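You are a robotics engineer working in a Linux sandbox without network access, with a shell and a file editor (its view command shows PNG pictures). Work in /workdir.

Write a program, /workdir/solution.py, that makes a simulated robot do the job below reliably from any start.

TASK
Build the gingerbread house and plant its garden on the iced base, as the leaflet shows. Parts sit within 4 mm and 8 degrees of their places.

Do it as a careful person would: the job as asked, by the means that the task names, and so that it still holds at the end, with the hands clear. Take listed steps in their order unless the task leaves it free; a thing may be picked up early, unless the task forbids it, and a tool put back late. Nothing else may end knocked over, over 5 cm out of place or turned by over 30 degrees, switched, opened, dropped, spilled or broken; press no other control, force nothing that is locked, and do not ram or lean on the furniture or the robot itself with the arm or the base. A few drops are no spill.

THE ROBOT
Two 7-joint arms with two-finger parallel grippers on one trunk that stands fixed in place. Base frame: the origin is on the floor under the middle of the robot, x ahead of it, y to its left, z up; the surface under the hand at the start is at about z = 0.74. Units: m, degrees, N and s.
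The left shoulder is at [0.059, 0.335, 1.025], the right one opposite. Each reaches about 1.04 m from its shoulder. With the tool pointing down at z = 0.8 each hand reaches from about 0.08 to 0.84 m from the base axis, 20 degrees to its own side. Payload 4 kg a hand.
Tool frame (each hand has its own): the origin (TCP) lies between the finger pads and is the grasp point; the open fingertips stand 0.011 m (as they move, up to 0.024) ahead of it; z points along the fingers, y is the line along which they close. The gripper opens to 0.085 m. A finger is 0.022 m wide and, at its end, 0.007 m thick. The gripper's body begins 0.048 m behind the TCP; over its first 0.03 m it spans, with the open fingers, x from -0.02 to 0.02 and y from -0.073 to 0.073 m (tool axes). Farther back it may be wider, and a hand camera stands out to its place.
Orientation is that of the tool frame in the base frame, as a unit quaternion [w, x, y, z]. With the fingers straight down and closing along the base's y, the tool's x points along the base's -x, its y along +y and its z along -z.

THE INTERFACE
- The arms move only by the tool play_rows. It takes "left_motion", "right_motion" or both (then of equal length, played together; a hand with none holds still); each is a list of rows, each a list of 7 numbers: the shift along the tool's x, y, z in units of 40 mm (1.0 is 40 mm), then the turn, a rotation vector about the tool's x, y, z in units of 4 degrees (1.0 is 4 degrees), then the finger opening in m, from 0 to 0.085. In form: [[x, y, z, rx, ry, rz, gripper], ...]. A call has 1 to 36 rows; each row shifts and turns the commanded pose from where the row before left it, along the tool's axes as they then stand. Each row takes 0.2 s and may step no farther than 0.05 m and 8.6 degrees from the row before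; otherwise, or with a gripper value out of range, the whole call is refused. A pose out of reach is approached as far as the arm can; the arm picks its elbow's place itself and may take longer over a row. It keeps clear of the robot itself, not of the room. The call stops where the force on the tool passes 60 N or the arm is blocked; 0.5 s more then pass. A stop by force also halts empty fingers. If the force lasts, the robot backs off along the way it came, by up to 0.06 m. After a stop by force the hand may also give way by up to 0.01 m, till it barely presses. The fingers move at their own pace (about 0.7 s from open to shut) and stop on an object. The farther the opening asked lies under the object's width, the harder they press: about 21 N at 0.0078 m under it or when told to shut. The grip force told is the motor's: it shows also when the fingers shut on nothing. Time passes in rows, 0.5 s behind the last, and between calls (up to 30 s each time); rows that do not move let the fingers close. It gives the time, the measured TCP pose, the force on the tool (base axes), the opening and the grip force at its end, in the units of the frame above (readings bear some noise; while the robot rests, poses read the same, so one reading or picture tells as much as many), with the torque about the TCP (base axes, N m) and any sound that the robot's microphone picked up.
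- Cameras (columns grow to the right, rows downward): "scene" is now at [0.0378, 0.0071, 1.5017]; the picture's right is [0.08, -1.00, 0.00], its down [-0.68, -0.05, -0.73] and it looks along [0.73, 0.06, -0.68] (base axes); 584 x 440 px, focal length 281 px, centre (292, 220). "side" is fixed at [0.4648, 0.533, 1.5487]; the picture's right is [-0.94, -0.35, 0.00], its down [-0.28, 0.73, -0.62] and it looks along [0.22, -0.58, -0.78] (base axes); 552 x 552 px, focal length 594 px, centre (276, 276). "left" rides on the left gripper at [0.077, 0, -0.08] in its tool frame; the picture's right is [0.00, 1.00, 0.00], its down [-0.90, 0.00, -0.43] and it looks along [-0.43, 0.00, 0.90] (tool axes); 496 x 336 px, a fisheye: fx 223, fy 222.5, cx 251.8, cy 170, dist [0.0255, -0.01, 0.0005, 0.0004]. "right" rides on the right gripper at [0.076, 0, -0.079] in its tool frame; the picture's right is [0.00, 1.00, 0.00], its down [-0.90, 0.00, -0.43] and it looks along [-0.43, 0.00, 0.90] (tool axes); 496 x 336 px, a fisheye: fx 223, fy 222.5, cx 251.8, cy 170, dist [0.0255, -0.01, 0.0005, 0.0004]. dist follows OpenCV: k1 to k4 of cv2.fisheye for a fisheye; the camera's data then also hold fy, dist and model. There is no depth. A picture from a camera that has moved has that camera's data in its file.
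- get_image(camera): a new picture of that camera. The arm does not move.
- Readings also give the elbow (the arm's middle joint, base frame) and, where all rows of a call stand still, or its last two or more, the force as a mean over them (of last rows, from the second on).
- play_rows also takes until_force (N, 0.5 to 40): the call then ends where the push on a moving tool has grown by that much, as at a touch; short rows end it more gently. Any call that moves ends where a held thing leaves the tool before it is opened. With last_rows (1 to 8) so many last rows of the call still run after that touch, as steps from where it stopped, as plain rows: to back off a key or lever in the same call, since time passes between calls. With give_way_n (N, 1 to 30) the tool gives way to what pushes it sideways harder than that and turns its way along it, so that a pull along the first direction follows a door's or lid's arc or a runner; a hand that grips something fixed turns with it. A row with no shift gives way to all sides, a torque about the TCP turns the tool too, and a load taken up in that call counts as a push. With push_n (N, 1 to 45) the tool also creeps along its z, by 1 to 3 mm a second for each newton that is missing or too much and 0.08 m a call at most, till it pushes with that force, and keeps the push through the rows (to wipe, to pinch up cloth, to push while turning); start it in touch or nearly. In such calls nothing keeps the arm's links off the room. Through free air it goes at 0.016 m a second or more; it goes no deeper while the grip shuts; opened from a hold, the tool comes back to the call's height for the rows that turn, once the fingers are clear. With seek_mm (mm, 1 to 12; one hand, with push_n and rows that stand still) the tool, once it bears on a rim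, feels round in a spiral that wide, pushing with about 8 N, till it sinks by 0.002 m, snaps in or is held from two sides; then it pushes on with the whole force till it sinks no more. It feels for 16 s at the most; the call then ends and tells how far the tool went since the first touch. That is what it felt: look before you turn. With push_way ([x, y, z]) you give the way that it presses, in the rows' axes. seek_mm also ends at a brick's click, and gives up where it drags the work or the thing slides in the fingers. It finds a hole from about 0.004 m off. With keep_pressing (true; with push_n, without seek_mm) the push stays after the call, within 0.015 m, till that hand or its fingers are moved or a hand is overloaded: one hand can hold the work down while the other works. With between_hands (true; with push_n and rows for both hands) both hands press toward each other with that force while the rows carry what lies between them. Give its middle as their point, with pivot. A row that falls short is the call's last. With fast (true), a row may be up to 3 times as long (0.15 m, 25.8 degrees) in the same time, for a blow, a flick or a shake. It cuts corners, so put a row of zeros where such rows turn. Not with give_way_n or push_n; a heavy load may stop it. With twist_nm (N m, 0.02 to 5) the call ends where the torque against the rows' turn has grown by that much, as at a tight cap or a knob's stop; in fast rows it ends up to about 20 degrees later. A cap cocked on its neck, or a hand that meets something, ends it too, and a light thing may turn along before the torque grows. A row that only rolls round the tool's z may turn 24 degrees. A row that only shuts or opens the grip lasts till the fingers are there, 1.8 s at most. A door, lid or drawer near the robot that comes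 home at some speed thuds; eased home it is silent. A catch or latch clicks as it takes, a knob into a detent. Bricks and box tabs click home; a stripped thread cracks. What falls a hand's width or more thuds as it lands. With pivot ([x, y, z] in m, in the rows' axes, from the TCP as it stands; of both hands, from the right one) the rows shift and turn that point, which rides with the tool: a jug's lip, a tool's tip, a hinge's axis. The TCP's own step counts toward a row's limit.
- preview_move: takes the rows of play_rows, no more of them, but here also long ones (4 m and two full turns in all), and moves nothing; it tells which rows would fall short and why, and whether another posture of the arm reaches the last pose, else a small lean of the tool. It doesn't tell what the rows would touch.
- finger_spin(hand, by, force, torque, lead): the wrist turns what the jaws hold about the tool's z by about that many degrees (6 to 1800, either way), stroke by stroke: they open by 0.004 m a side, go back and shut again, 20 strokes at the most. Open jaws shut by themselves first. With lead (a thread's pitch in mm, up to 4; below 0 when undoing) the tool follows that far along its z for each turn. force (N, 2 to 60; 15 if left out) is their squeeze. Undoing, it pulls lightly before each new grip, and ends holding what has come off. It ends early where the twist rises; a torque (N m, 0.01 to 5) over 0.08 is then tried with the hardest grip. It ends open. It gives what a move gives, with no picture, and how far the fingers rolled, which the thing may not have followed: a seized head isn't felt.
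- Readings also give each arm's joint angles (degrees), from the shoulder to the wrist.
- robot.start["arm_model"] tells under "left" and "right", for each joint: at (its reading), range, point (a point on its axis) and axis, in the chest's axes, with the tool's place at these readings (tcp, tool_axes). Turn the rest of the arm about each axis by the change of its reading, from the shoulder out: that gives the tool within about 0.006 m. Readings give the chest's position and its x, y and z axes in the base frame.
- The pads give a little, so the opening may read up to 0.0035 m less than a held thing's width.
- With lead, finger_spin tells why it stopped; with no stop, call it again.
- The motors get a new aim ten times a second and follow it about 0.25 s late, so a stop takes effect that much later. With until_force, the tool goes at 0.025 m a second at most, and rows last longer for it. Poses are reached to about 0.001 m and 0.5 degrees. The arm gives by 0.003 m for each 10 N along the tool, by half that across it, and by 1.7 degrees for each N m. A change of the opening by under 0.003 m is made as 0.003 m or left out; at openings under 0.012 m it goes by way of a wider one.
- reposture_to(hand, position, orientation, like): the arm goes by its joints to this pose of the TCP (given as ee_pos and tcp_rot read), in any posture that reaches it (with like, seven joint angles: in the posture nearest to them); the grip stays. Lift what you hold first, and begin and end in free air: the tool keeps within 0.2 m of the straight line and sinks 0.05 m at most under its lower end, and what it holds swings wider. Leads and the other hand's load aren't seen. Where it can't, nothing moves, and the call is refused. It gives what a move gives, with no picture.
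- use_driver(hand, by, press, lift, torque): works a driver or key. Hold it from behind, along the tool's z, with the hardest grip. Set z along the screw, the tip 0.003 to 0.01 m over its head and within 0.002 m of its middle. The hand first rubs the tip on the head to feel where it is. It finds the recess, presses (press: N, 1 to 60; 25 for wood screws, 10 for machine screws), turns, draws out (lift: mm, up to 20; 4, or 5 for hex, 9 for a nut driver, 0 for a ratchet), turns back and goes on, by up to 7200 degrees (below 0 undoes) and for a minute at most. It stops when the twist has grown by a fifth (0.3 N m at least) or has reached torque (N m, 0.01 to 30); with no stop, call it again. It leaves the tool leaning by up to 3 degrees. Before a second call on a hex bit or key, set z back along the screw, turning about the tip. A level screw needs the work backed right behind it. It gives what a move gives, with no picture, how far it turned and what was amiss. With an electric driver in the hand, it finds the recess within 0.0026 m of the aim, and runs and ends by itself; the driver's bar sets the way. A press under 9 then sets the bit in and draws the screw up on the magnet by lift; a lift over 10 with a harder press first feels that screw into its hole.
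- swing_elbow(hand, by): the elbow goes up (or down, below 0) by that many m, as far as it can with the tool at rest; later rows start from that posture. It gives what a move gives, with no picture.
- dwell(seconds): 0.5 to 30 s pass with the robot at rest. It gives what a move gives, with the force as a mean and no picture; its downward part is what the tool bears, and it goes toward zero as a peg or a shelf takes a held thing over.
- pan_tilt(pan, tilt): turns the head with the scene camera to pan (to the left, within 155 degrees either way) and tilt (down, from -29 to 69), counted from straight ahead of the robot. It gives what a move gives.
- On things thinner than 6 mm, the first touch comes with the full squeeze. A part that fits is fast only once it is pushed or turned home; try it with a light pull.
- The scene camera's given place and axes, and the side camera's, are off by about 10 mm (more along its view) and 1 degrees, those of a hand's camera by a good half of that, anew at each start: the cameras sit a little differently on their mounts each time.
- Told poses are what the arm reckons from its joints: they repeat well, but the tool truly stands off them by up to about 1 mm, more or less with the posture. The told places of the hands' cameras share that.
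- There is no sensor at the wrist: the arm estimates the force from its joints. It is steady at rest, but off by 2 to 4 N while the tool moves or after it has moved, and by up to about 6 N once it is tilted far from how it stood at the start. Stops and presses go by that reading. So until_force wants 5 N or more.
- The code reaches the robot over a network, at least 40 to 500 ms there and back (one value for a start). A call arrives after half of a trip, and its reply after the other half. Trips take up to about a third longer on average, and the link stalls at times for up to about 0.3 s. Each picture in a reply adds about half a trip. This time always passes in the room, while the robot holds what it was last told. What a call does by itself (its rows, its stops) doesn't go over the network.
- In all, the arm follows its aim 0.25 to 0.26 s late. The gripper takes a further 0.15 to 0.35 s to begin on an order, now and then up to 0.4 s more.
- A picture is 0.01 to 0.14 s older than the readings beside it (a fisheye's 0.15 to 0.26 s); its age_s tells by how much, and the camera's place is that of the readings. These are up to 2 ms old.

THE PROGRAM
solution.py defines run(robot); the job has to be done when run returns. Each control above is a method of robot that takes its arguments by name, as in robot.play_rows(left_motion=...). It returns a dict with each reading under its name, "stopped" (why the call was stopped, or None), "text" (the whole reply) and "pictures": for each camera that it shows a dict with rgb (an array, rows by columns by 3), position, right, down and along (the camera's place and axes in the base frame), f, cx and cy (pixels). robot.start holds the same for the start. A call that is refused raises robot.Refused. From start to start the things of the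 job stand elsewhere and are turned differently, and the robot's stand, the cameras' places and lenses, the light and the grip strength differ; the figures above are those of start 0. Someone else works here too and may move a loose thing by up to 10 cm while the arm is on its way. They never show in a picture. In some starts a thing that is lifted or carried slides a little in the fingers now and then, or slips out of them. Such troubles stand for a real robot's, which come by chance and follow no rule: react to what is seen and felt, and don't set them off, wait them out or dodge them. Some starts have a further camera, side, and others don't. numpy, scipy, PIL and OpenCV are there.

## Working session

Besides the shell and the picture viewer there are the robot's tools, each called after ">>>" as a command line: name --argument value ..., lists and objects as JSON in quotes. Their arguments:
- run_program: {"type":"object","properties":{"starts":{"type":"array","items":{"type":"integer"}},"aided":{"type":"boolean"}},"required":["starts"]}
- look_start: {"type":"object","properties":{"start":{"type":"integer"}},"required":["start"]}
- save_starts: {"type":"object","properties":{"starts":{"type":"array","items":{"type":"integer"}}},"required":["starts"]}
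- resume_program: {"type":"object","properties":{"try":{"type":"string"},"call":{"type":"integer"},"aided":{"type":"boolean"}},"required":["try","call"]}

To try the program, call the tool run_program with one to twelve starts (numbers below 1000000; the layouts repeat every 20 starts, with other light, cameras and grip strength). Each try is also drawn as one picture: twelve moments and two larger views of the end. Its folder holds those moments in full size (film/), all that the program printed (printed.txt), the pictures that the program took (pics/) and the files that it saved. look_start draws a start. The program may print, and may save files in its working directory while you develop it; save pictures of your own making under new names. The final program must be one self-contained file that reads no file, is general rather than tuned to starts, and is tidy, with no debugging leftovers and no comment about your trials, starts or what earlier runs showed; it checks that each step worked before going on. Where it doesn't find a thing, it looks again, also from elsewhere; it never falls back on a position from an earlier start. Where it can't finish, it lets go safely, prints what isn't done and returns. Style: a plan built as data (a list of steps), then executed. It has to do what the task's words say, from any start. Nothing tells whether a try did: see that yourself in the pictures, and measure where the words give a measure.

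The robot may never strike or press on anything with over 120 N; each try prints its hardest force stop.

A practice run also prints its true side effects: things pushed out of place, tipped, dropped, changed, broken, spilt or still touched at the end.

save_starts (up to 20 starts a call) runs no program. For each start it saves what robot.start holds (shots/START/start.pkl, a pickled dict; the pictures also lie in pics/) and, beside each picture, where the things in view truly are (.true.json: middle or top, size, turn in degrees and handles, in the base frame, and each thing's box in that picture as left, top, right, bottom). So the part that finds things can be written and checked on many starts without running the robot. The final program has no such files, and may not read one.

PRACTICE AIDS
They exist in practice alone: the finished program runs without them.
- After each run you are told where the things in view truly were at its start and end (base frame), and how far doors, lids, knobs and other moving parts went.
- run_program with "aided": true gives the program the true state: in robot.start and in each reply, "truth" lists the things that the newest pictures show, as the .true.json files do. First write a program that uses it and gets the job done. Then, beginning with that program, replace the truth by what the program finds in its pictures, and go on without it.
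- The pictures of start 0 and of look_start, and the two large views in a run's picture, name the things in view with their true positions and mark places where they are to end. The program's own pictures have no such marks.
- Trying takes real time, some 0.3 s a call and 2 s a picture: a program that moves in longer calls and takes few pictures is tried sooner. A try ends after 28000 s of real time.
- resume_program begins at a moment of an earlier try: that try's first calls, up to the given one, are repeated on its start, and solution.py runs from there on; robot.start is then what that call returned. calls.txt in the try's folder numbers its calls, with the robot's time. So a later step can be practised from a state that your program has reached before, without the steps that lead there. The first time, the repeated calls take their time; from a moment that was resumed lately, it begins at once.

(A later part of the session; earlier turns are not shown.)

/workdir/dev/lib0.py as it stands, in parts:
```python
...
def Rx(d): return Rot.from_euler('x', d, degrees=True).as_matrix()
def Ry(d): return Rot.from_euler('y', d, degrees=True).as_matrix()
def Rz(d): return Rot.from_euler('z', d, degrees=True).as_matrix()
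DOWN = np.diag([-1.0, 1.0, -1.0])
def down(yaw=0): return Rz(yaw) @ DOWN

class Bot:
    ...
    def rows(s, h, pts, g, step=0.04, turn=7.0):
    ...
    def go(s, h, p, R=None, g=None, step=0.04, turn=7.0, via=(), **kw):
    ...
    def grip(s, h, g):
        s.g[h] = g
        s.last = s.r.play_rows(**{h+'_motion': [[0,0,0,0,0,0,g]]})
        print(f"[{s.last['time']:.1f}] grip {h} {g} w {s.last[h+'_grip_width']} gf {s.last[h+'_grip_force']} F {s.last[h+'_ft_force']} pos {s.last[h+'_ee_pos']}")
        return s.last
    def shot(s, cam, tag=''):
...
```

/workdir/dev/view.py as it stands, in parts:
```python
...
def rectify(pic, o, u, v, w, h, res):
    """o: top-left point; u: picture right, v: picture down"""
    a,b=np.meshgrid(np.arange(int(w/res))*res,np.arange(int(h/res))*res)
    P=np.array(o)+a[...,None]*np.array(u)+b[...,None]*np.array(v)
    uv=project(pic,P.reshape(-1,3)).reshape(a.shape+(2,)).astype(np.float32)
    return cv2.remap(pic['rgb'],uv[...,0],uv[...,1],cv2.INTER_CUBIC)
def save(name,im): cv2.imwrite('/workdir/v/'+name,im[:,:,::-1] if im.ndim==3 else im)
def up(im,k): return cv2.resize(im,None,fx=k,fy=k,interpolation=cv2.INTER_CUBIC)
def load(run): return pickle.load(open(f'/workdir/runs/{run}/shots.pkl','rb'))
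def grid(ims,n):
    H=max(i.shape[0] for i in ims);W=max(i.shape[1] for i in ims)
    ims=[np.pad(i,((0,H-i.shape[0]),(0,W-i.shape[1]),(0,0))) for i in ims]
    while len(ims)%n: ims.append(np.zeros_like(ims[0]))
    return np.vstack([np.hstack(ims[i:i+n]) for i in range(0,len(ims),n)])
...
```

View /workdir/v/a.png

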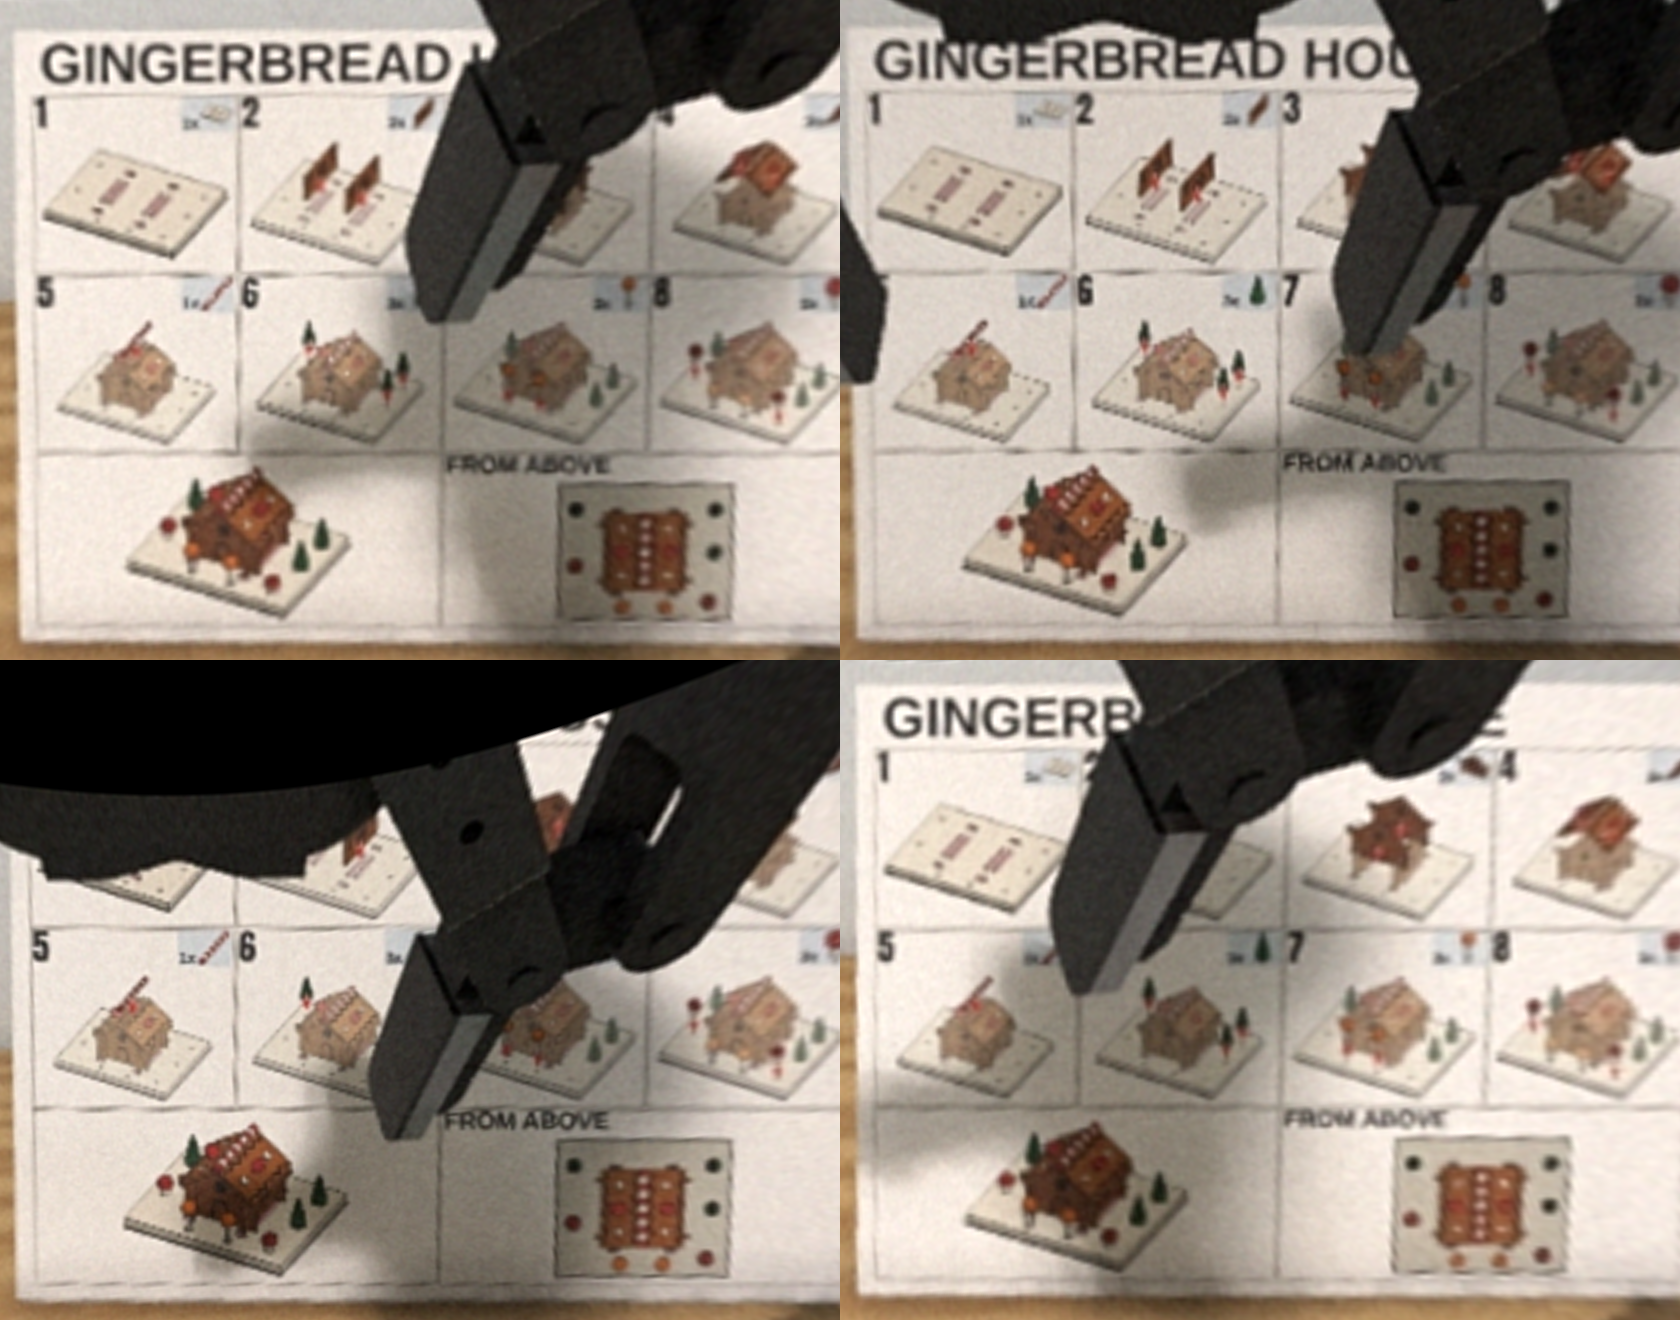

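```bash
cd /workdir; cat > dev/e2.py <<'EOF'
CAM = np.array([0.077,0,-0.08])
def run(robot):
    b = Bot(robot)
    def cam_at(h, c, R, tag):
        p = np.array(c) - R@CAM
        r = b.go(h, p, R)
        if np.linalg.norm(np.array(r[h+'_ee_pos'])-p)>0.004:
            print(r['text'][:300]); b.go(h,p,R)
        b.shot(h, tag)
    BL=np.array([0.9012,0.085,0.7394]); u=np.array([-0.101,-0.995,0]); v=np.array([0.522,-0.055,0.851]); n=np.array([-0.847,0.084,0.525])
    b.go('left', [0.45,0.35,1.08], down(0))
    R = Rz(-6)@Ry(-55)@DOWN
    b.go('right',[0.7,-0.15,1.05],R)
    for a,c in ((0.16,0.22),(0.26,0.22),(0.36,0.22),(0.36,0.14),(0.26,0.14),(0.16,0.14),(0.06,0.14),(0.11,0.06)):
        cam_at('right', BL+a*u+c*v+0.125*n, R, 'leaf')
    R = Rz(-6)@Ry(-25)@DOWN
    b.go('right',[0.8,-0.1,0.95],R)
    cam_at('right', BL+0.31*u+0.09*v+0.15*n, R, 'leaf')
    b.go('right',[0.7,-0.25,1.0],down(0))
    b.go('right',[0.5,-0.35,1.05],down(0))
    # the left set of parts, from the front and from behind
    b.go('left',[0.68,0.235,0.95],down(0))
    cam_at('left',[0.60,0.235,0.90],Ry(-25)@DOWN,'wall')
    cam_at('left',[0.68,0.235,0.905],Ry(-35)@DOWN,'gable')
    b.go('left',[0.72,0.235,0.97],down(0))
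    for yaw in (-90,90,180):
        print(robot.preview_move(left_motion=b.rows('left',[([0.72,0.235,0.97],down(yaw/2)),([0.72,0.235,0.97],down(yaw))],0.085,turn=30))['text'])
    b.go('left',[0.74,0.235,0.97],down(90))
    b.go('left',[0.74,0.235,0.87],down(90)); b.shot('left','side')
    b.go('left',[0.65,0.235,0.87],down(90))
    b.go('left',[0.65,0.235,0.80],down(90)); b.shot('left','side')
    b.go('left',[0.65,0.235,0.9],down(90))
    b.go('left',[0.75,0.235,0.9],down(179));  b.shot('left','back')
    b.go('left',[0.80,0.235,0.88],down(179));  b.shot('left','back')
    b.go('left',[0.65,0.1,0.88],down(179));  b.shot('left','back')
EOF
cat dev/lib0.py dev/e2.py > solution.py
```

```text
(no output)
```

>>> run_program --starts '[0]'

```text
start 0: the program ran to its end; ended at 63 s after 47 calls; force stops 0; side effects: none; picture: runs/003_start0/film.png
truly, at the start (base frame, m): gingerbread wall middle [0.723, 0.235, 0.773], turned -90.0 degrees; gingerbread gable middle [0.793, 0.235, 0.792], turned -90.0 degrees; gingerbread roof middle [0.648, 0.235, 0.759], turned 0.0 degrees; gingerbread wall middle [0.723, -0.255, 0.773], turned -90.0 degrees; gingerbread gable middle [0.793, -0.255, 0.792], turned -90.0 degrees; gingerbread roof middle [0.648, -0.255, 0.759], turned 0.0 degrees; peppermint stick middle [0.799, -0.01, 0.764], turned 0.0 degrees; sugar tree middle [0.568, 0.155, 0.78], turned -90.0 degrees; sugar tree middle [0.568, 0.251, 0.78], turned -90.0 degrees; sugar tree middle [0.568, -0.25, 0.78], turned -90.0 degrees; orange lollipop middle [0.568, 0.203, 0.78], turned -90.0 degrees; orange lollipop middle [0.568, -0.31, 0.78], turned -90.0 degrees; red toadstool middle [0.568, 0.299, 0.771], turned -90.0 degrees;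 red toadstool middle [0.568, -0.19, 0.771], turned -90.0 degrees; iced base middle [0.653, -0.01, 0.759], turned -90.0 degrees; green work board middle [0.683, -0.01, 0.752], turned -90.0 degrees
truly, at the end (base frame, m): gingerbread wall middle [0.723, 0.235, 0.773], turned -90.0 degrees; gingerbread gable middle [0.793, 0.235, 0.792], turned -90.0 degrees; gingerbread roof middle [0.648, 0.235, 0.759], turned 0.0 degrees; gingerbread wall middle [0.723, -0.255, 0.773], turned -90.0 degrees; gingerbread gable middle [0.793, -0.255, 0.792], turned -90.0 degrees; gingerbread roof middle [0.648, -0.255, 0.759], turned 0.0 degrees; peppermint stick middle [0.799, -0.01, 0.764], turned 0.0 degrees; sugar tree middle [0.568, 0.155, 0.78], turned -90.0 degrees; sugar tree middle [0.568, 0.251, 0.78], turned -90.0 degrees; sugar tree middle [0.568, -0.25, 0.78], turned -90.0 degrees; orange lollipop middle [0.568, 0.203, 0.78], turned -90.0 degrees; orange lollipop middle [0.568, -0.31, 0.78], turned -90.0 degrees; red toadstool middle [0.568, 0.299, 0.771], turned -90.0 degrees; red toadstool middle [0.568, -0.19, 0.771], turned -90.0 degrees; iced base middle [0.653, -0.01, 0.759], turned -90.0 degrees; green work board middle [0.683, -0.01, 0.752], turned -90.0 degrees
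[-0.3  0.5 -1.1] rot [ 0.31  0.11 -0.05] F [1.1, 0.8, -2.1] w 0.0853 gf 0.2 stop None pics []
[27.2] go right to [ 0.8  -0.1   0.95] err [-0.4  0.5  1.1] rot [-0.22 -0.2   0.08] F [-0.6, 2.1, -3.6] w 0.0853 gf 0.0 stop None pics []
[28.9] go right to [ 0.8928 -0.2266  0.8548] err [ 0.1  0.  -0.7] rot [0.26 0.   0.07] F [0.0, 1.6, -2.3] w 0.0853 gf 0.0 stop None pics []
[32.0] go right to [ 0.7  -0.25  1.  ] err [ 0.   1.2 -0.5] rot [-0.11  0.   -0.11] F [0.5, 0.1, -0.9] w 0.0853 gf 0.1 stop None pics []
[34.7] go right to [ 0.5  -0.35  1.05] err [ 1.  -1.   0.7] rot [ 0.    0.   -0.11] F [2.3, -0.1, -2.5] w 0.0853 gf 0.1 stop None pics []
[37.8] go left to [0.68  0.235 0.95 ] err [-0.1  1.1  0.2] rot [0. 0. 0.] F [0.0, -1.0, -0.7] w 0.0853 gf 0.1 stop None pics []
[40.2] go left to [0.7036 0.235  0.86  ] err [-0.3 -1.  -0.8] rot [ 0.14 -0.07 -0.09] F [-0.4, -1.0, -0.1] w 0.0853 gf 0.1 stop None pics []
[42.0] go left to [0.789  0.235  0.8836] err [ 0.5  0.9 -0. ] rot [-0.14 -0.02  0.07] F [-0.8, 0.9, -1.1] w 0.0853 gf 0.0 stop None pics []
[44.2] go left to [0.72  0.235 0.97 ] err [-0.3 -0.6 -0.3] rot [-0.23  0.    0.11] F [1.1, -1.1, 0.9] w 0.0853 gf 0.1 stop None pics []
left hand would fall short: row 2, 3, 4 (row 2: joint 7 at its end (1 is at the shoulder); short by 0.001 m and 24.0 degrees; another posture of the arm reaches the last pose)
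every row is in reach
every row is in reach
[48.0] go left to [0.74  0.235 0.97 ] err [-0.3  0.  -0.1] rot [0.08 0.24 0.  ] F [0.3, -0.5, 1.1] w 0.0853 gf 0.0 stop None pics []
[49.6] go left to [0.74  0.235 0.87 ] err [ 0.6 -0.4 -0.5] rot [ 0.32 -0.   -0.16] F [-0.7, -1.7, 0.4] w 0.0853 gf 0.0 stop None pics []
[51.4] go left to [0.65  0.235 0.87 ] err [-0.5  0.3  0.5] rot [-0.08 -0.24 -0.08] F [0.8, -1.2, 0.1] w 0.0853 gf 0.0 stop None pics []
[52.6] go left to [0.65  0.235 0.8  ] err [ 0.3 -1.2 -0.5] rot [-0.08 -0.08 -0.16] F [-0.5, -2.0, 0.8] w 0.0853 gf 0.1 stop None pics []
[54.2] go left to [0.65  0.235 0.9  ] err [0.4 1.4 0.4] rot [-0.24  0.08  0.32] F [-0.4, -0.5, -0.6] w 0.0853 gf 0.0 stop None pics []
[57.5] go left to [0.75  0.235 0.9  ] err [-0.7 -0.9 -0.4] rot [ 0.11 -0.   -0.15] F [-0.7, -1.3, -0.1] w 0.0853 gf 0.0 stop None pics []
[59.9] go left to [0.8   0.235 0.88 ] err [-32.6   0.3  12.8] rot [ 0.11 -0.12 -0.15] F [0.3, -0.4, 0.9] w 0.0853 gf 0.0 stop None pics []
[63.0] go left to [0.65 0.1  0.88] err [ 0.  -0.5 -0.7] rot [ 0.11 -0.   -0.15] F [0.1, -0.5, 1.3] w 0.0853 gf 0.0 stop None pics []
```

```bash
cd /workdir/dev; head -14 ../runs/003_start0/printed.txt | cut -c1-170; python3 -c "
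from view import *
S=load('003_start0')
BL=np.array([0.9012,0.085,0.7394]); u=np.array([-0.101,-0.995,0]); v=np.array([0.522,-0.055,0.851])
L=[((0.16,0.23),0),((0.27,0.23),1),((0.37,0.23),2),((0.06,0.14),6),((0.11,0.06),7),((0.315,0.05),8)]
save('a.png',grid([rectify(S[i],BL+(a-0.06)*u+(c+0.055)*v,u,-v,0.12,0.11,0.0002) for (a,c),i in L],3))
save('b.png',grid([up(S[i]['rgb'][::-1,::-1],1.8) for i in (9,10,11,12,13,15)],2))
print(len(S))
"
```

```text
[1.7] go left to [0.45 0.35 1.08] err [0.2 0.2 0.1] rot [-0.11  0.    0.  ] F [0.0, -0.4, 0.2] w 0.0853 gf 0.1 stop None pics []
[4.1] go right to [ 0.7  -0.15  1.05] err [-0.4  0.7 -0.1] rot [-0.08  0.39 -0.26] F [1.3, 0.5, -0.3] w 0.0853 gf 0.1 stop None pics []
[7.0] go right to [ 1.0031 -0.0873  1.0094] err [-23.4  -4.5   3.7] rot [-0.08 -0.38  0.15] F [0.1, -0.4, -1.9] w 0.0853 gf 0.0 stop None pics []
time: 7.0
left_ee_pos: [0.4503, 0.3503, 1.0801]
left_tcp_rot: [0.0, 0.0, 1.0, 0.0]
left_ft_force: [0.1, -1.3, 0.4]
left_wrist_torque: [0.43, 0.25, -0.16]
left_grip_width: 0.0853
left_grip_force: 0.0
left_joint angles: [-29.2, 13.7, -33.6, 87.0, 7.6, 81.6, 175.3]
left_elbow: [0.141, 0.382, 1.4341]
ri
[8.0] go right to [ 1.0031 -0.0873  1.0094] err [-22.4  -4.9   3.8] rot [-0.04 -0.64  0.31] F [1.4, 1.6, -1.9] w 0.0853 gf 0.1 stop None pics []
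16
```

View /workdir/v/a.png

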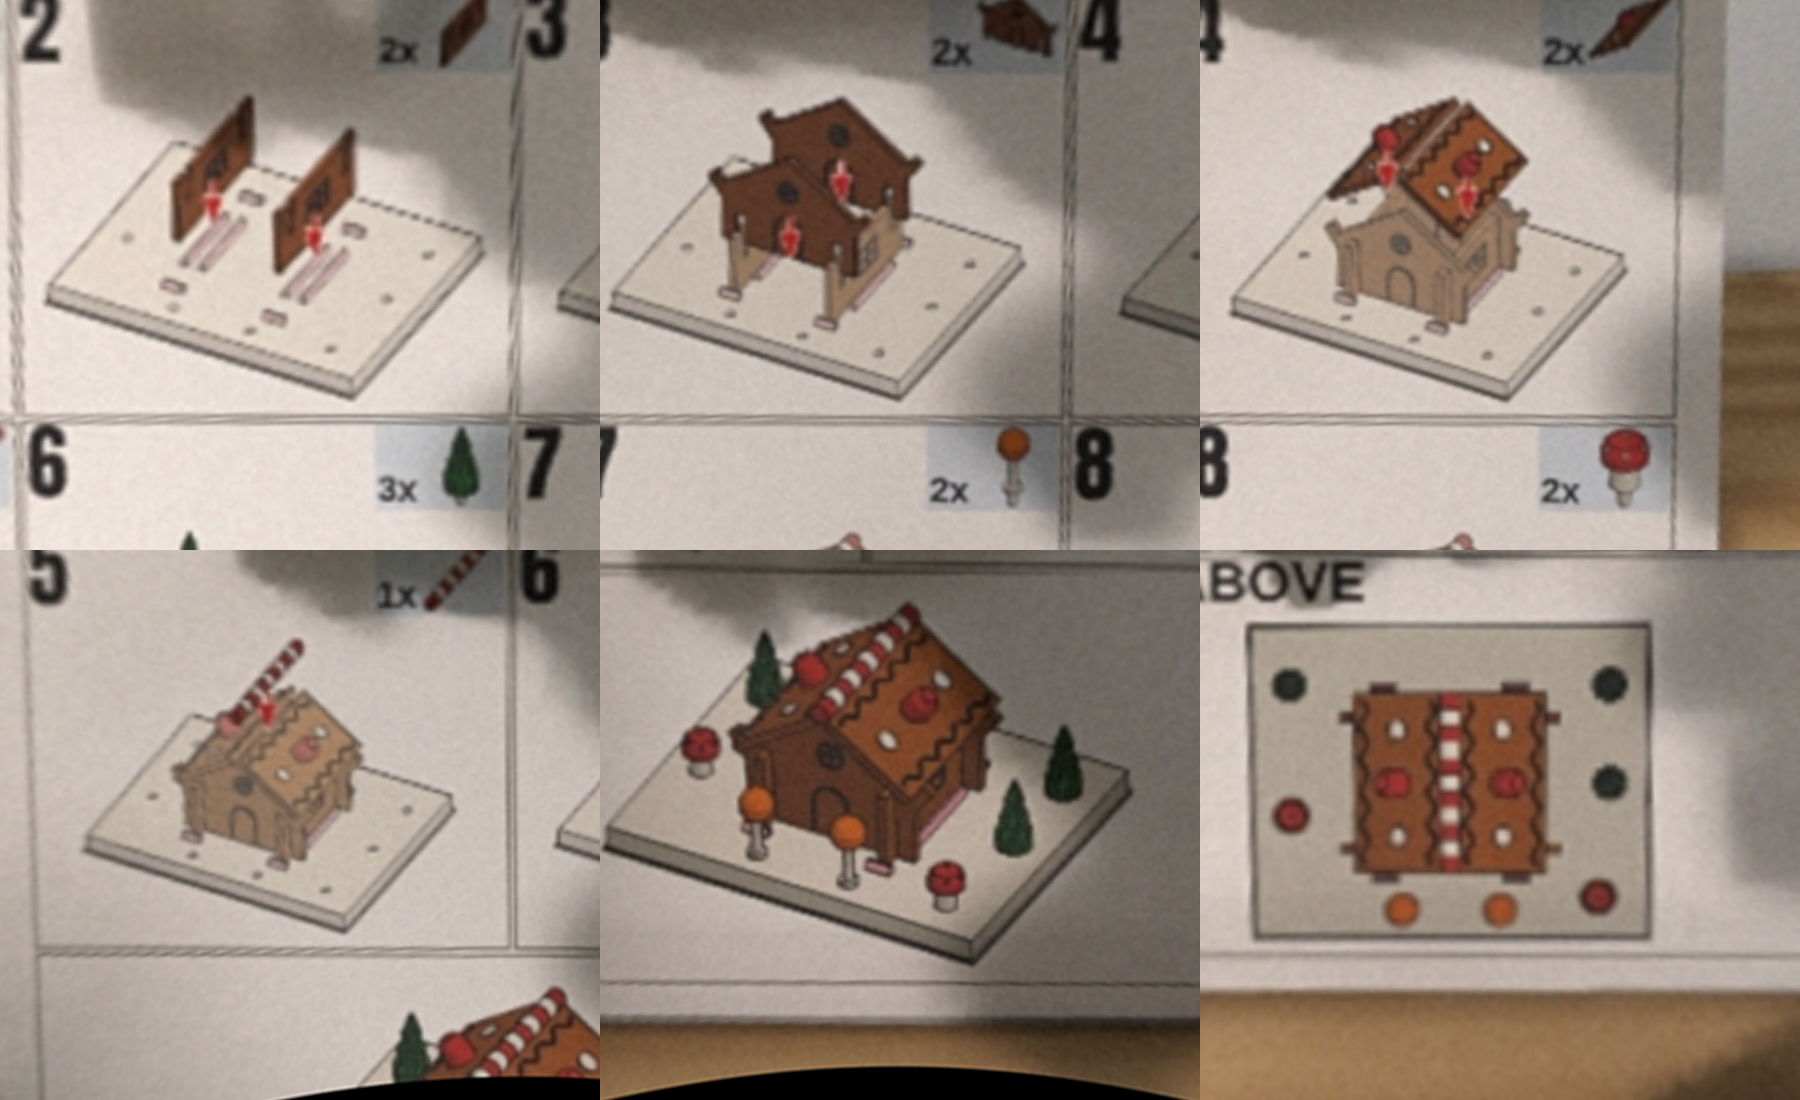

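View /workdir/v/b.png

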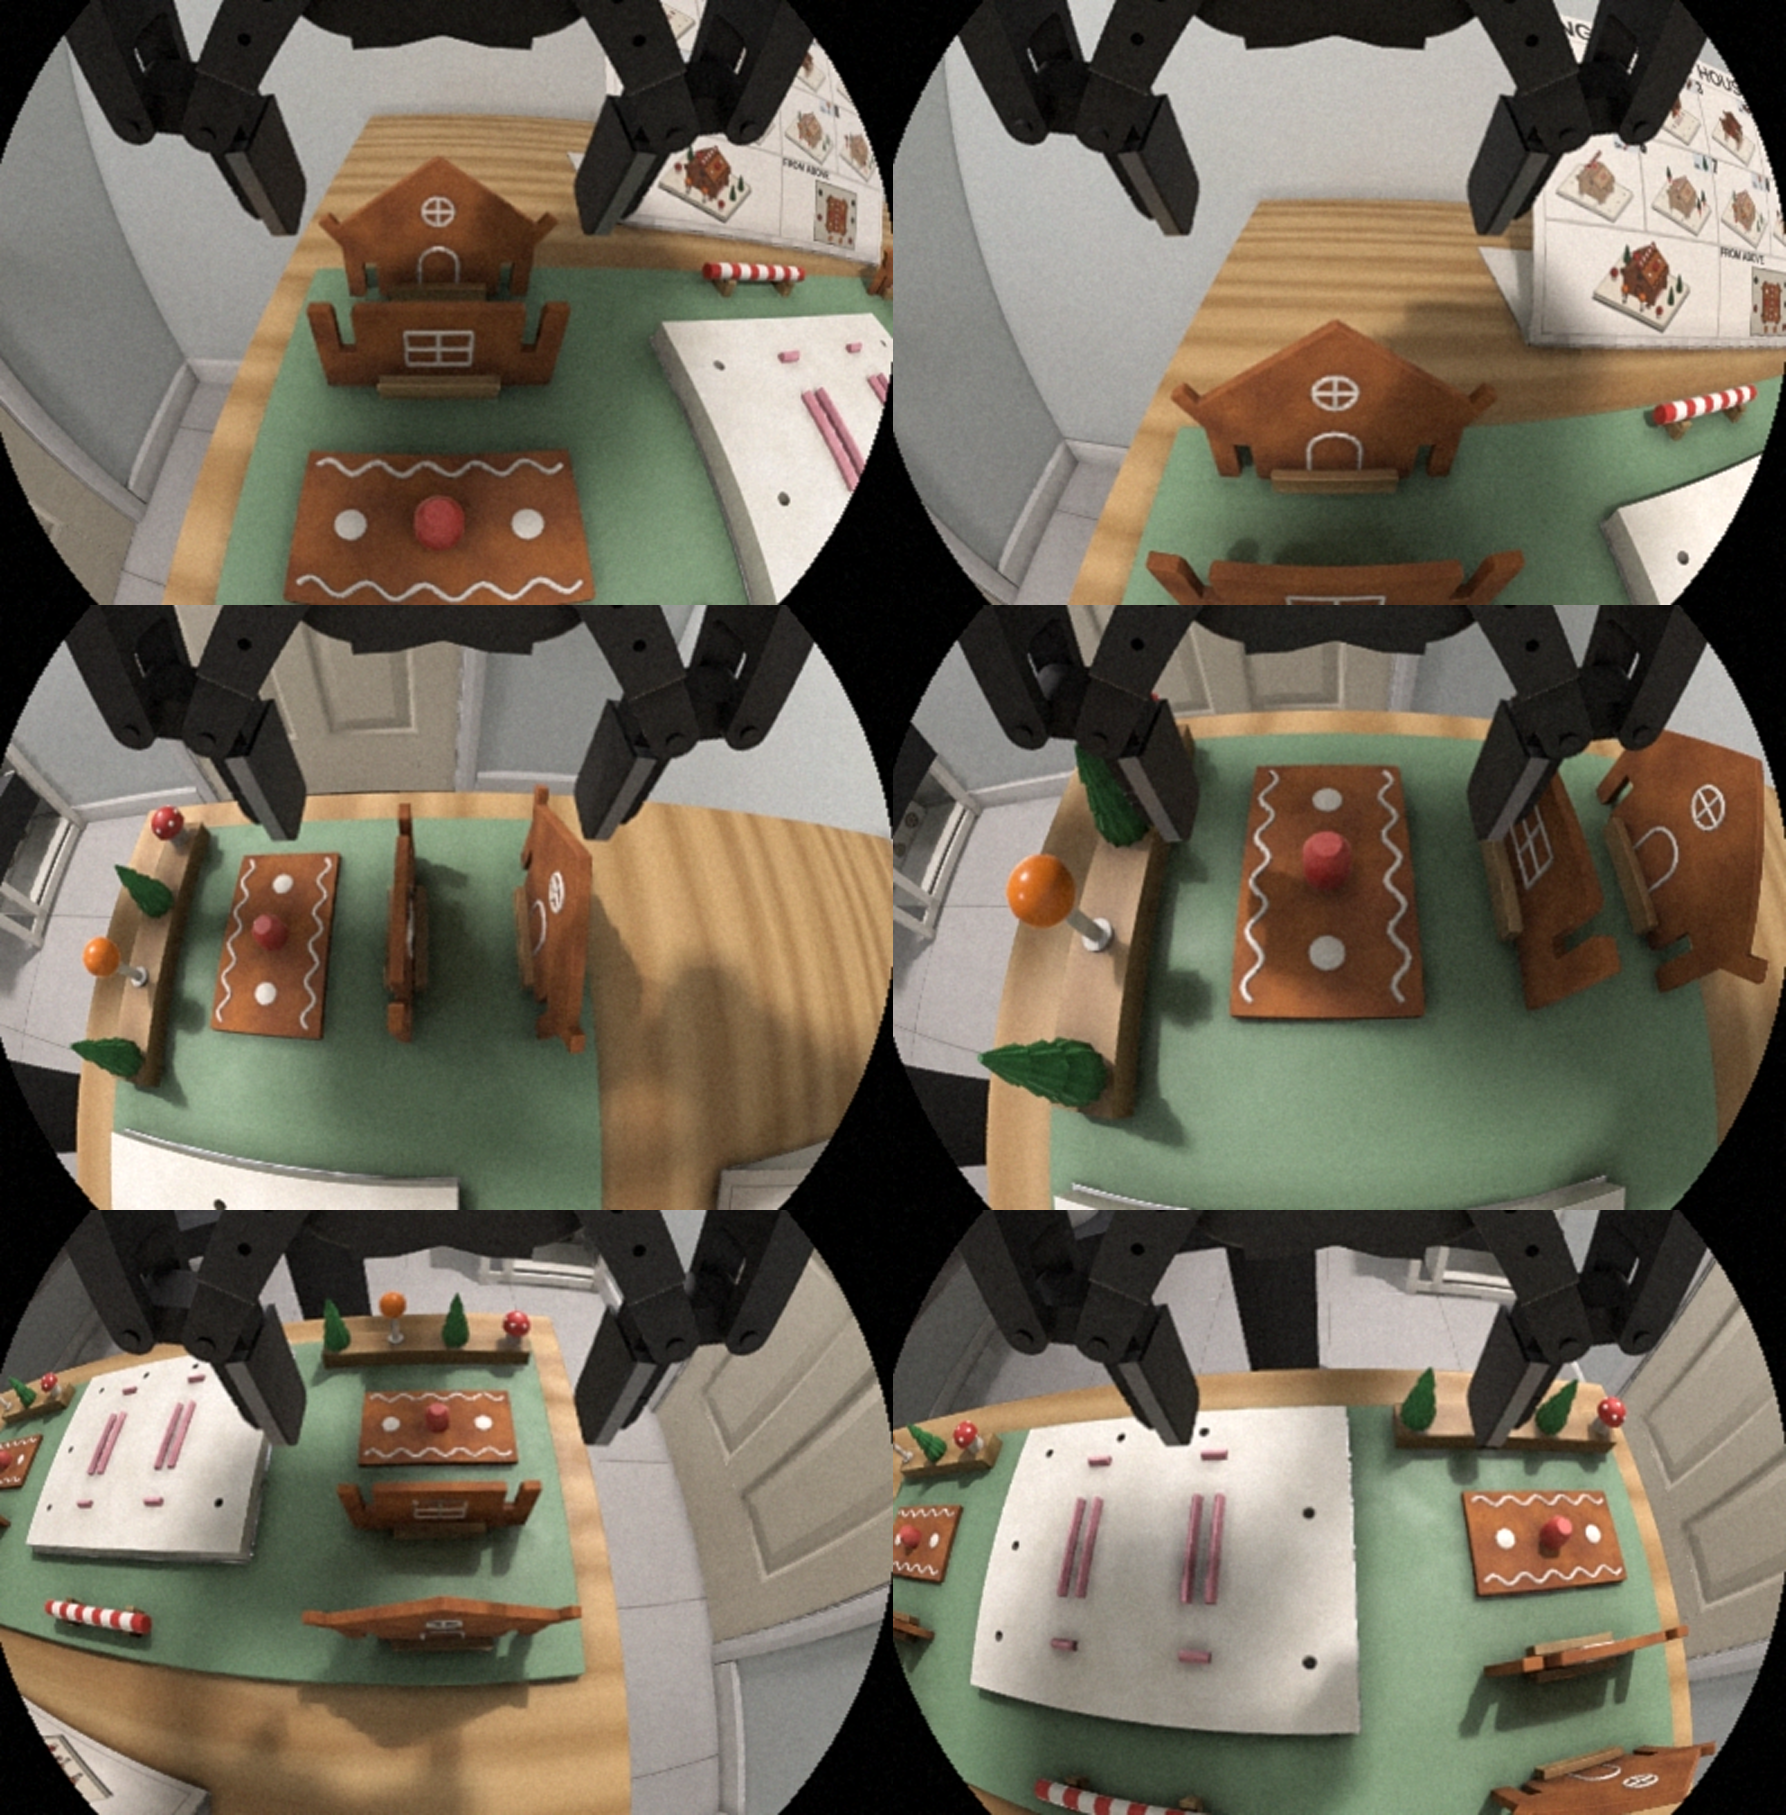

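```bash
cd /workdir; cat > dev/e3.py <<'EOF'
CAM = np.array([0.077,0,-0.08])
def run(robot):
    b = Bot(robot)
    C=np.array([0.653,-0.01,0.765])
    for h,o,sg in (('left','right',1),('right','left',-1)):
        b.go(o,[0.45,-sg*0.4,1.05],down(20))
        b.go(h,[0.64,0.0,0.95],down(0))
        for yaw,z,tx,ty in ((0,0.90,0,0),(0,0.84,0,0),(0,0.80,0,0),(0,0.86,20,0),(0,0.86,0,-20),(0,0.86,0,15),(45,0.86,0,0),(90,0.90,0,0),(90,0.84,0,0),(90,0.80,0,0),(90,0.86,20,0),(90,0.86,0,-20),(135,0.86,0,0),(180,0.86,0,0),(180,0.81,0,0),(225,0.86,0,0),(270,0.86,0,0),(270,0.81,0,0)):
            R=Rx(-sg*tx)@Ry(ty)@down(yaw)
            p=np.array([0.653,-0.01,z])+0.02*down(yaw)[:,0]*-1*(1 if yaw<100 else 0)
            b.go(h,p,R); b.grip(h,0.085); b.shot(h,'base')
        b.go(h,[0.66,0,0.9],down(135)); b.go(h,[0.66,0,0.9],down(0)); b.go(h,[0.64,-0.01,0.80],down(0))
        for g in (0.06,0.04,0.02,0.006,0.0,0.085):
            b.grip(h,g); b.grip(h,g); b.shot(h,'fingers')
        b.go(h,[0.66,0,0.95],down(0))
        b.go(h,[0.66,sg*0.245-0.01,0.95],down(0))
        y=sg*0.245-0.01
        for c,t in (([0.615,y,0.88],-25),([0.62,y+0.04,0.87],-35),([0.62,y-0.04,0.87],-35),([0.68,y,0.89],-35),([0.68,y+0.04,0.89],-45),([0.68,y-0.04,0.89],-45)):
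            R=Ry(t)@DOWN; b.go(h,np.array(c)-R@CAM,R); b.grip(h,0.085); b.shot(h,'parts')
        b.go(h,[0.6,y,0.95],down(0))
        for yy in (0.04,-0.04):
            R=Ry(-35)@DOWN; b.go(h,np.array([0.46,y+yy,0.86])-R@CAM,R); b.grip(h,0.085); b.shot(h,'garden')
        b.go(h,[0.5,y,1.0],down(0))
EOF
cat dev/lib0.py dev/e3.py > solution.py
```

```text
(no output)
```

>>> run_program --starts '[3]'

```text
start 3: the program ran to its end; ended at 208 s after 210 calls; force stops 0; side effects: none; picture: runs/004_start3/film.png
truly, at the start (base frame, m): gingerbread wall middle [0.723, 0.235, 0.773], turned -90.0 degrees; gingerbread gable middle [0.793, 0.235, 0.792], turned -90.0 degrees; gingerbread roof middle [0.648, 0.235, 0.759], turned 0.0 degrees; gingerbread wall middle [0.723, -0.255, 0.773], turned -90.0 degrees; gingerbread gable middle [0.793, -0.255, 0.792], turned -90.0 degrees; gingerbread roof middle [0.648, -0.255, 0.759], turned 0.0 degrees; peppermint stick middle [0.799, -0.01, 0.764], turned 0.0 degrees; sugar tree middle [0.568, 0.155, 0.78], turned -90.0 degrees; sugar tree middle [0.568, 0.251, 0.78], turned -90.0 degrees; sugar tree middle [0.568, -0.25, 0.78], turned -90.0 degrees; orange lollipop middle [0.568, 0.203, 0.78], turned -90.0 degrees; orange lollipop middle [0.568, -0.31, 0.78], turned -90.0 degrees; red toadstool middle [0.568, 0.299, 0.771], turned -90.0 degrees; red toadstool middle [0.568, -0.19, 0.771], turned -90.0 degrees; iced base middle [0.653, -0.01, 0.759], turned -90.0 degrees; green work board middle [0.683, -0.01, 0.752], turned -90.0 degrees
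truly, at the end (base frame, m): gingerbread wall middle [0.723, 0.235, 0.773], turned -90.0 degrees; gingerbread gable middle [0.793, 0.235, 0.792], turned -90.0 degrees; gingerbread roof middle [0.648, 0.235, 0.759], turned 0.0 degrees; gingerbread wall middle [0.723, -0.255, 0.773], turned -90.0 degrees; gingerbread gable middle [0.793, -0.255, 0.792], turned -90.0 degrees; gingerbread roof middle [0.648, -0.255, 0.759], turned 0.0 degrees; peppermint stick middle [0.799, -0.01, 0.764], turned 0.0 degrees; sugar tree middle [0.568, 0.155, 0.78], turned -90.0 degrees; sugar tree middle [0.568, 0.251, 0.78], turned -90.0 degrees; sugar tree middle [0.568, -0.25, 0.78], turned -90.0 degrees; orange lollipop middle [0.568, 0.203, 0.78], turned -90.0 degrees; orange lollipop middle [0.568, -0.31, 0.78], turned -90.0 degrees; red toadstool middle [0.568, 0.299, 0.771], turned -90.0 degrees; red toadstool middle [0.568, -0.19, 0.771], turned -90.0 degrees; iced base middle [0.653, -0.01, 0.759], turned -90.0 degrees; green work board middle [0.683, -0.01, 0.752], turned -90.0 degrees
ht 0.085 w 0.0848 gf 0.1 F [0.3, 0.4, 0.3] pos [0.6514, -0.0018, 0.8667]
[183.8] go right to [0.66 0.   0.95] err [ -8.4  -1.9 -80.9] rot [ 0.11 -0.46 10.1 ] F [-0.4, 0.5, 0.7] w 0.0848 gf 0.1 stop None pics []
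[185.9] go right to [ 0.66  -0.255  0.95 ] err [-1.9  1.  -0.7] rot [ 0.34  0.   -0.11] F [-0.2, -0.4, -0.7] w 0.0848 gf 0.0 stop None pics []
[187.3] go right to [ 0.7186 -0.255   0.84  ] err [-0.2 -1.2  1.2] rot [-0.22  0.18 -0.05] F [-2.3, 1.9, 1.5] w 0.0848 gf 0.1 stop None pics []
[188.2] grip right 0.085 w 0.0848 gf 0.1 F [-1.6, 1.5, 1.5] pos [0.7188, -0.2562, 0.841]
[189.4] go right to [ 0.729  -0.215   0.8486] err [ 0.1 -1.1 -0.5] rot [-0.07 -0.17 -0.14] F [-1.9, 0.4, 1.9] w 0.0848 gf 0.1 stop None pics []
[190.3] grip right 0.085 w 0.0848 gf 0.2 F [-2.2, 0.8, 1.9] pos [0.7291, -0.2157, 0.8483]
[191.6] go right to [ 0.729  -0.295   0.8486] err [-0.4  1.   0.3] rot [ 0.11 -0.17  0.03] F [-2.0, 2.1, 1.6] w 0.0848 gf 0.2 stop None pics []
[192.4] grip right 0.085 w 0.0848 gf 0.0 F [-1.9, 2.0, 1.8] pos [0.7287, -0.2945, 0.8489]
[193.7] go right to [ 0.789  -0.255   0.8686] err [ 0.1 -0.2 -0.6] rot [-0.44  0.45 -0.14] F [-1.0, 0.1, 0.9] w 0.0848 gf 0.0 stop None pics []
[194.5] grip right 0.085 w 0.0848 gf 0.2 F [-1.2, 0.9, 0.9] pos [0.789, -0.2545, 0.8684]
[195.7] go right to [ 0.791  -0.215   0.8879] err [ 0.3 -0.5  0.5] rot [ 0.12 -0.18  0.3 ] F [-2.1, 0.8, 1.9] w 0.0848 gf 0.1 stop None pics []
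[196.6] grip right 0.085 w 0.0848 gf 0.0 F [-2.2, 0.1, 0.9] pos [0.7912, -0.2156, 0.8875]
[197.8] go right to [ 0.791  -0.295   0.8879] err [-0.7  0.5  0.9] rot [ 0.32 -0.13  0.13] F [-2.7, 2.6, 2.1] w 0.0848 gf 0.0 stop None pics []
[198.7] grip right 0.085 w 0.0848 gf 0.1 F [-3.0, 2.3, 2.5] pos [0.7902, -0.2947, 0.8886]
[201.1] go right to [ 0.6   -0.255  0.95 ] err [0.5 0.3 1.1] rot [-0.34  0.23 -0.34] F [0.6, 1.4, -0.2] w 0.0848 gf 0.1 stop None pics []
[202.9] go right to [ 0.569  -0.215   0.8386] err [-0.5  0.6 -0.6] rot [ 0.01 -0.06  0.36] F [-2.6, 2.3, 1.2] w 0.0848 gf 0.0 stop None pics []
[203.8] grip right 0.085 w 0.0848 gf 0.2 F [-1.9, 2.1, 1.0] pos [0.5686, -0.2149, 0.8385]
[205.2] go right to [ 0.569  -0.295   0.8386] err [0.1 0.2 0.1] rot [ 0.03 -0.17 -0.11] F [-1.4, 0.8, 2.1] w 0.0848 gf 0.0 stop None pics []
[206.1] grip right 0.085 w 0.0848 gf 0.1 F [-1.3, 1.1, 2.2] pos [0.5691, -0.2944, 0.8384]
[208.2] go right to [ 0.5   -0.255  1.   ] err [-0.5 -1.   0.2] rot [-0.34 -0.23 -0.23] F [0.8, -0.1, 0.6] w 0.0848 gf 0.0 stop None pics []
```

```bash
cd /workdir; grep " go " runs/004_start3/printed.txt | cut -c1-105 | awk 'NR<=24 || (NR>=36 && NR<=60)'
```

```text
[1.8] go right to [ 0.45 -0.4   1.05] err [-0.1 -0.5  0.1] rot [-0.23 -0.04 -0.08] F [0.1, 0.6, 0.2] w 0.
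[4.0] go left to [0.64 0.   0.95] err [ 0.4 -0.2  0. ] rot [0.23 0.11 0.  ] F [0.5, -0.2, -0.5] w 0.0851 
[5.0] go left to [ 0.673 -0.01   0.9  ] err [-0.8  0.3  0.9] rot [ 0.    0.11 -0.11] F [0.0, -0.2, -0.1] 
[7.3] go left to [ 0.673 -0.01   0.84 ] err [ 1.  -0.8 -0.1] rot [0. 0. 0.] F [1.9, 0.5, -0.2] w 0.0851 g
[9.2] go left to [ 0.673 -0.01   0.8  ] err [-0.3  0.2  0.8] rot [-0.23 -0.11  0.  ] F [0.9, 0.2, -0.1] w
[11.6] go left to [ 0.673 -0.01   0.86 ] err [0.9 0.3 0.5] rot [-0.04 -0.11  0.02] F [2.0, 0.1, -0.5] w 0
[14.4] go left to [ 0.673 -0.01   0.86 ] err [-0.5 -0.2 -0.2] rot [0.19 0.08 0.27] F [0.8, -0.2, -0.1] w 
[17.4] go left to [ 0.673 -0.01   0.86 ] err [-0.8  0.6 -0.7] rot [ -0.13 -10.64  -0.1 ] F [0.9, -0.2, 0.
[20.6] go left to [0.6671 0.0041 0.86  ] err [-0.1  0.1  1.4] rot [-0.19  0.17 -0.23] F [0.8, -0.3, -0.7]
[23.7] go left to [0.653 0.01  0.9  ] err [-0.9  0.1 -0.3] rot [ 0.16 -0.    0.32] F [1.2, 0.6, 0.7] w 0.
[25.8] go left to [0.653 0.01  0.84 ] err [0.3 0.1 0.7] rot [ 0.16 -0.    0.16] F [1.5, 0.2, 1.1] w 0.085
[27.9] go left to [0.653 0.01  0.8  ] err [-0.3 -0.8 -0.3] rot [ 0.    0.   -0.32] F [1.1, 0.4, -0.9] w 0
[30.3] go left to [0.653 0.01  0.86 ] err [ 0.1 -0.1 -0.1] rot [-0.12  0.08 -0.01] F [1.8, -1.4, 1.4] w 0
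[33.1] go left to [0.653 0.01  0.86 ] err [-0.3  0.2  0.3] rot [-0.36 -0.03  0.18] F [0.1, -0.9, -1.1] w 
[36.2] go left to [ 0.653 -0.01   0.86 ] err [0.9 0.5 1. ] rot [ 0.06 -0.15 -0.03] F [1.8, 0.6, 0.8] w 0.
[39.2] go left to [ 0.653 -0.01   0.86 ] err [ 0.3  0.2 -0.5] rot [-0.11  0.34  0.34] F [1.0, 0.2, 0.8] w
[41.4] go left to [ 0.653 -0.01   0.81 ] err [0.2 0.2 0. ] rot [ 0.34 -0.34  0.34] F [1.9, 0.6, 0.3] w 0.
[44.5] go left to [ 0.653 -0.01   0.86 ] err [0.3 0.1 0.7] rot [-0.11 -0.04 -0.33] F [1.0, 0.7, -0.4] w 0
[47.5] go left to [ 0.653 -0.01   0.86 ] err [ 0.  -0.6  0.9] rot [-0.08 -0.08  0.16] F [0.4, -0.1, -0.1]
[49.6] go left to [ 0.653 -0.01   0.81 ] err [-0.1 -0.2 -0.1] rot [-0.16  0.    0.  ] F [1.6, 0.4, 2.9] w
[55.5] go left to [0.66 0.   0.9 ] err [-0.2 -0.8  0.4] rot [ 0.21 -0.09  0.08] F [1.9, 0.0, 0.8] w 0.085
[60.1] go left to [0.66 0.   0.9 ] err [ 0.2 -0.2  0.5] rot [0.   0.11 0.34] F [0.3, -0.6, -0.5] w 0.0851
[61.4] go left to [ 0.64 -0.01  0.8 ] err [-0.7 -0.8  0.4] rot [ 0.11  0.   -0.11] F [0.9, 0.5, 0.6] w 0.
[77.5] go left to [0.66 0.   0.95] err [0.9 0.4 0.8] rot [-0.11 -0.11 -0.11] F [1.3, -0.5, 0.4] w 0.0851 
[108.0] go left to [0.45 0.4  1.05] err [ 0.  -0.1  1. ] rot [0.07 0.25 0.04] F [1.4, 0.1, 0.5] w 0.0851 
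[111.8] go right to [0.64 0.   0.95] err [-0.5 -0.5  0.6] rot [-0.11  0.    0.34] F [0.1, -0.2, 0.5] w 0.
[113.0] go right to [ 0.673 -0.01   0.9  ] err [-0.1  0.   1.2] rot [ 0.   -0.11 -0.11] F [-0.2, 1.2, 0.9
[115.8] go right to [ 0.673 -0.01   0.84 ] err [-0.8  0.1  0. ] rot [ 0.34  0.11 -0.11] F [0.1, 0.9, 0.9]
[117.9] go right to [ 0.673 -0.01   0.8  ] err [ 0.4 -0.1  0.2] rot [-0.23  0.11 -0.11] F [0.8, -0.1, 0.1
[120.3] go right to [ 0.673 -0.01   0.86 ] err [ 0.  -0.4 -0.7] rot [-0.19 -0.23 -0.04] F [0.6, 1.1, 0.4]
[122.9] go right to [ 0.673 -0.01   0.86 ] err [-0.3  0.2  0.9] rot [ 0.43 -0.04  0.19] F [-0.7, 0.5, 0.7
[126.3] go right to [ 0.673 -0.01   0.86 ] err [-2.6 -0.7 -0.9] rot [ 0.01 -8.35  0.11] F [0.8, 0.6, 2.1]
[130.0] go right to [0.6671 0.0041 0.86  ] err [ 0.1 -2.  -0.7] rot [ 0.11  0.04 -2.55] F [1.0, -0.7, 0.2
[131.8] go right to [0.653 0.01  0.9  ] err [ 14.2  -7.7 -40.7] rot [  0.17   0.17 -46.93] F [0.4, -0.1, 
[133.7] go right to [0.653 0.01  0.84 ] err [13.4 -9.3 18.7] rot [  0.08   0.08 -46.46] F [0.5, -0.4, 0.7
[135.6] go right to [0.653 0.01  0.8  ] err [ 12.4 -10.2  57.4] rot [  0.     0.17 -45.95] F [-0.5, -0.6,
[137.5] go right to [0.653 0.01  0.86 ] err [ 12.  -10.6  -3.4] rot [-18.13   7.68 -44.51] F [0.7, 0.7, 0
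[139.4] go right to [0.653 0.01  0.86 ] err [ 11.4 -11.4  -3.2] rot [  8.65  18.34 -43.3 ] F [0.2, 0.7, -
[141.2] go right to [ 0.653 -0.01   0.86 ] err [11.3  8.3 -3. ] rot [  1.2   -0.09 -88.48] F [0.5, 0.0, 0
[143.1] go right to [ 0.653 -0.01   0.86 ] err [10.2  8.5 -2.3] rot [   1.31    0.29 -133.48] F [0.7, 0.7
[145.0] go right to [ 0.653 -0.01   0.81 ] err [10.   8.2 46.5] rot [   2.03    0.14 -132.96] F [1.0, 0.2
[146.9] go right to [ 0.653 -0.01   0.86 ] err [ 9.   8.3 -3.2] rot [   2.23    1.12 -177.44] F [0.5, -0.
[152.7] go right to [ 0.653 -0.01   0.86 ] err [ 0.4 -1.1  0.3] rot [ 0.24  0.08 -0.32] F [0.8, 0.0, 0.6]
[154.8] go right to [ 0.653 -0.01   0.81 ] err [-0.9  0.2 -0.2] rot [-0.16  0.   -0.16] F [0.9, 0.1, -0.1
[160.5] go right to [0.66 0.   0.9 ] err [0.4 0.  0.4] rot [-0.19  0.45 -0.18] F [-0.3, 0.3, 0.6] w 0.085
[167.2] go right to [0.66 0.   0.9 ] err [-0.2 -0.2  0. ] rot [ 0.46 -0.34 14.25] F [-0.2, 1.1, 1.4] w 0.
[168.4] go right to [ 0.64 -0.01  0.8 ] err [11.4  8.3 66.7] rot [ 0.11 -0.46 10.1 ] F [0.7, 0.6, -0.4] w
[183.8] go right to [0.66 0.   0.95] err [ -8.4  -1.9 -80.9] rot [ 0.11 -0.46 10.1 ] F [-0.4, 0.5, 0.7] w
[185.9] go right to [ 0.66  -0.255  0.95 ] err [-1.9  1.  -0.7] rot [ 0.34  0.   -0.11] F [-0.2, -0.4, -0
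```

```bash
cd /workdir/dev; python3 -c "
from view import *
S=load('004_start3')
print([(i,s['cam'],s['tag']) for i,s in enumerate(S) if i==0 or s['tag']!=S[i-1]['tag']])
save('a.png',grid([S[i]['rgb'][::-1,::-1] for i in (2,9,14,17,18,19,20,21,22)],3))
"
```

```text
[(0, 'left', 'base'), (18, 'left', 'fingers'), (24, 'left', 'parts'), (30, 'left', 'garden'), (32, 'right', 'base'), (50, 'right', 'fingers'), (56, 'right', 'parts'), (62, 'right', 'garden')]
```

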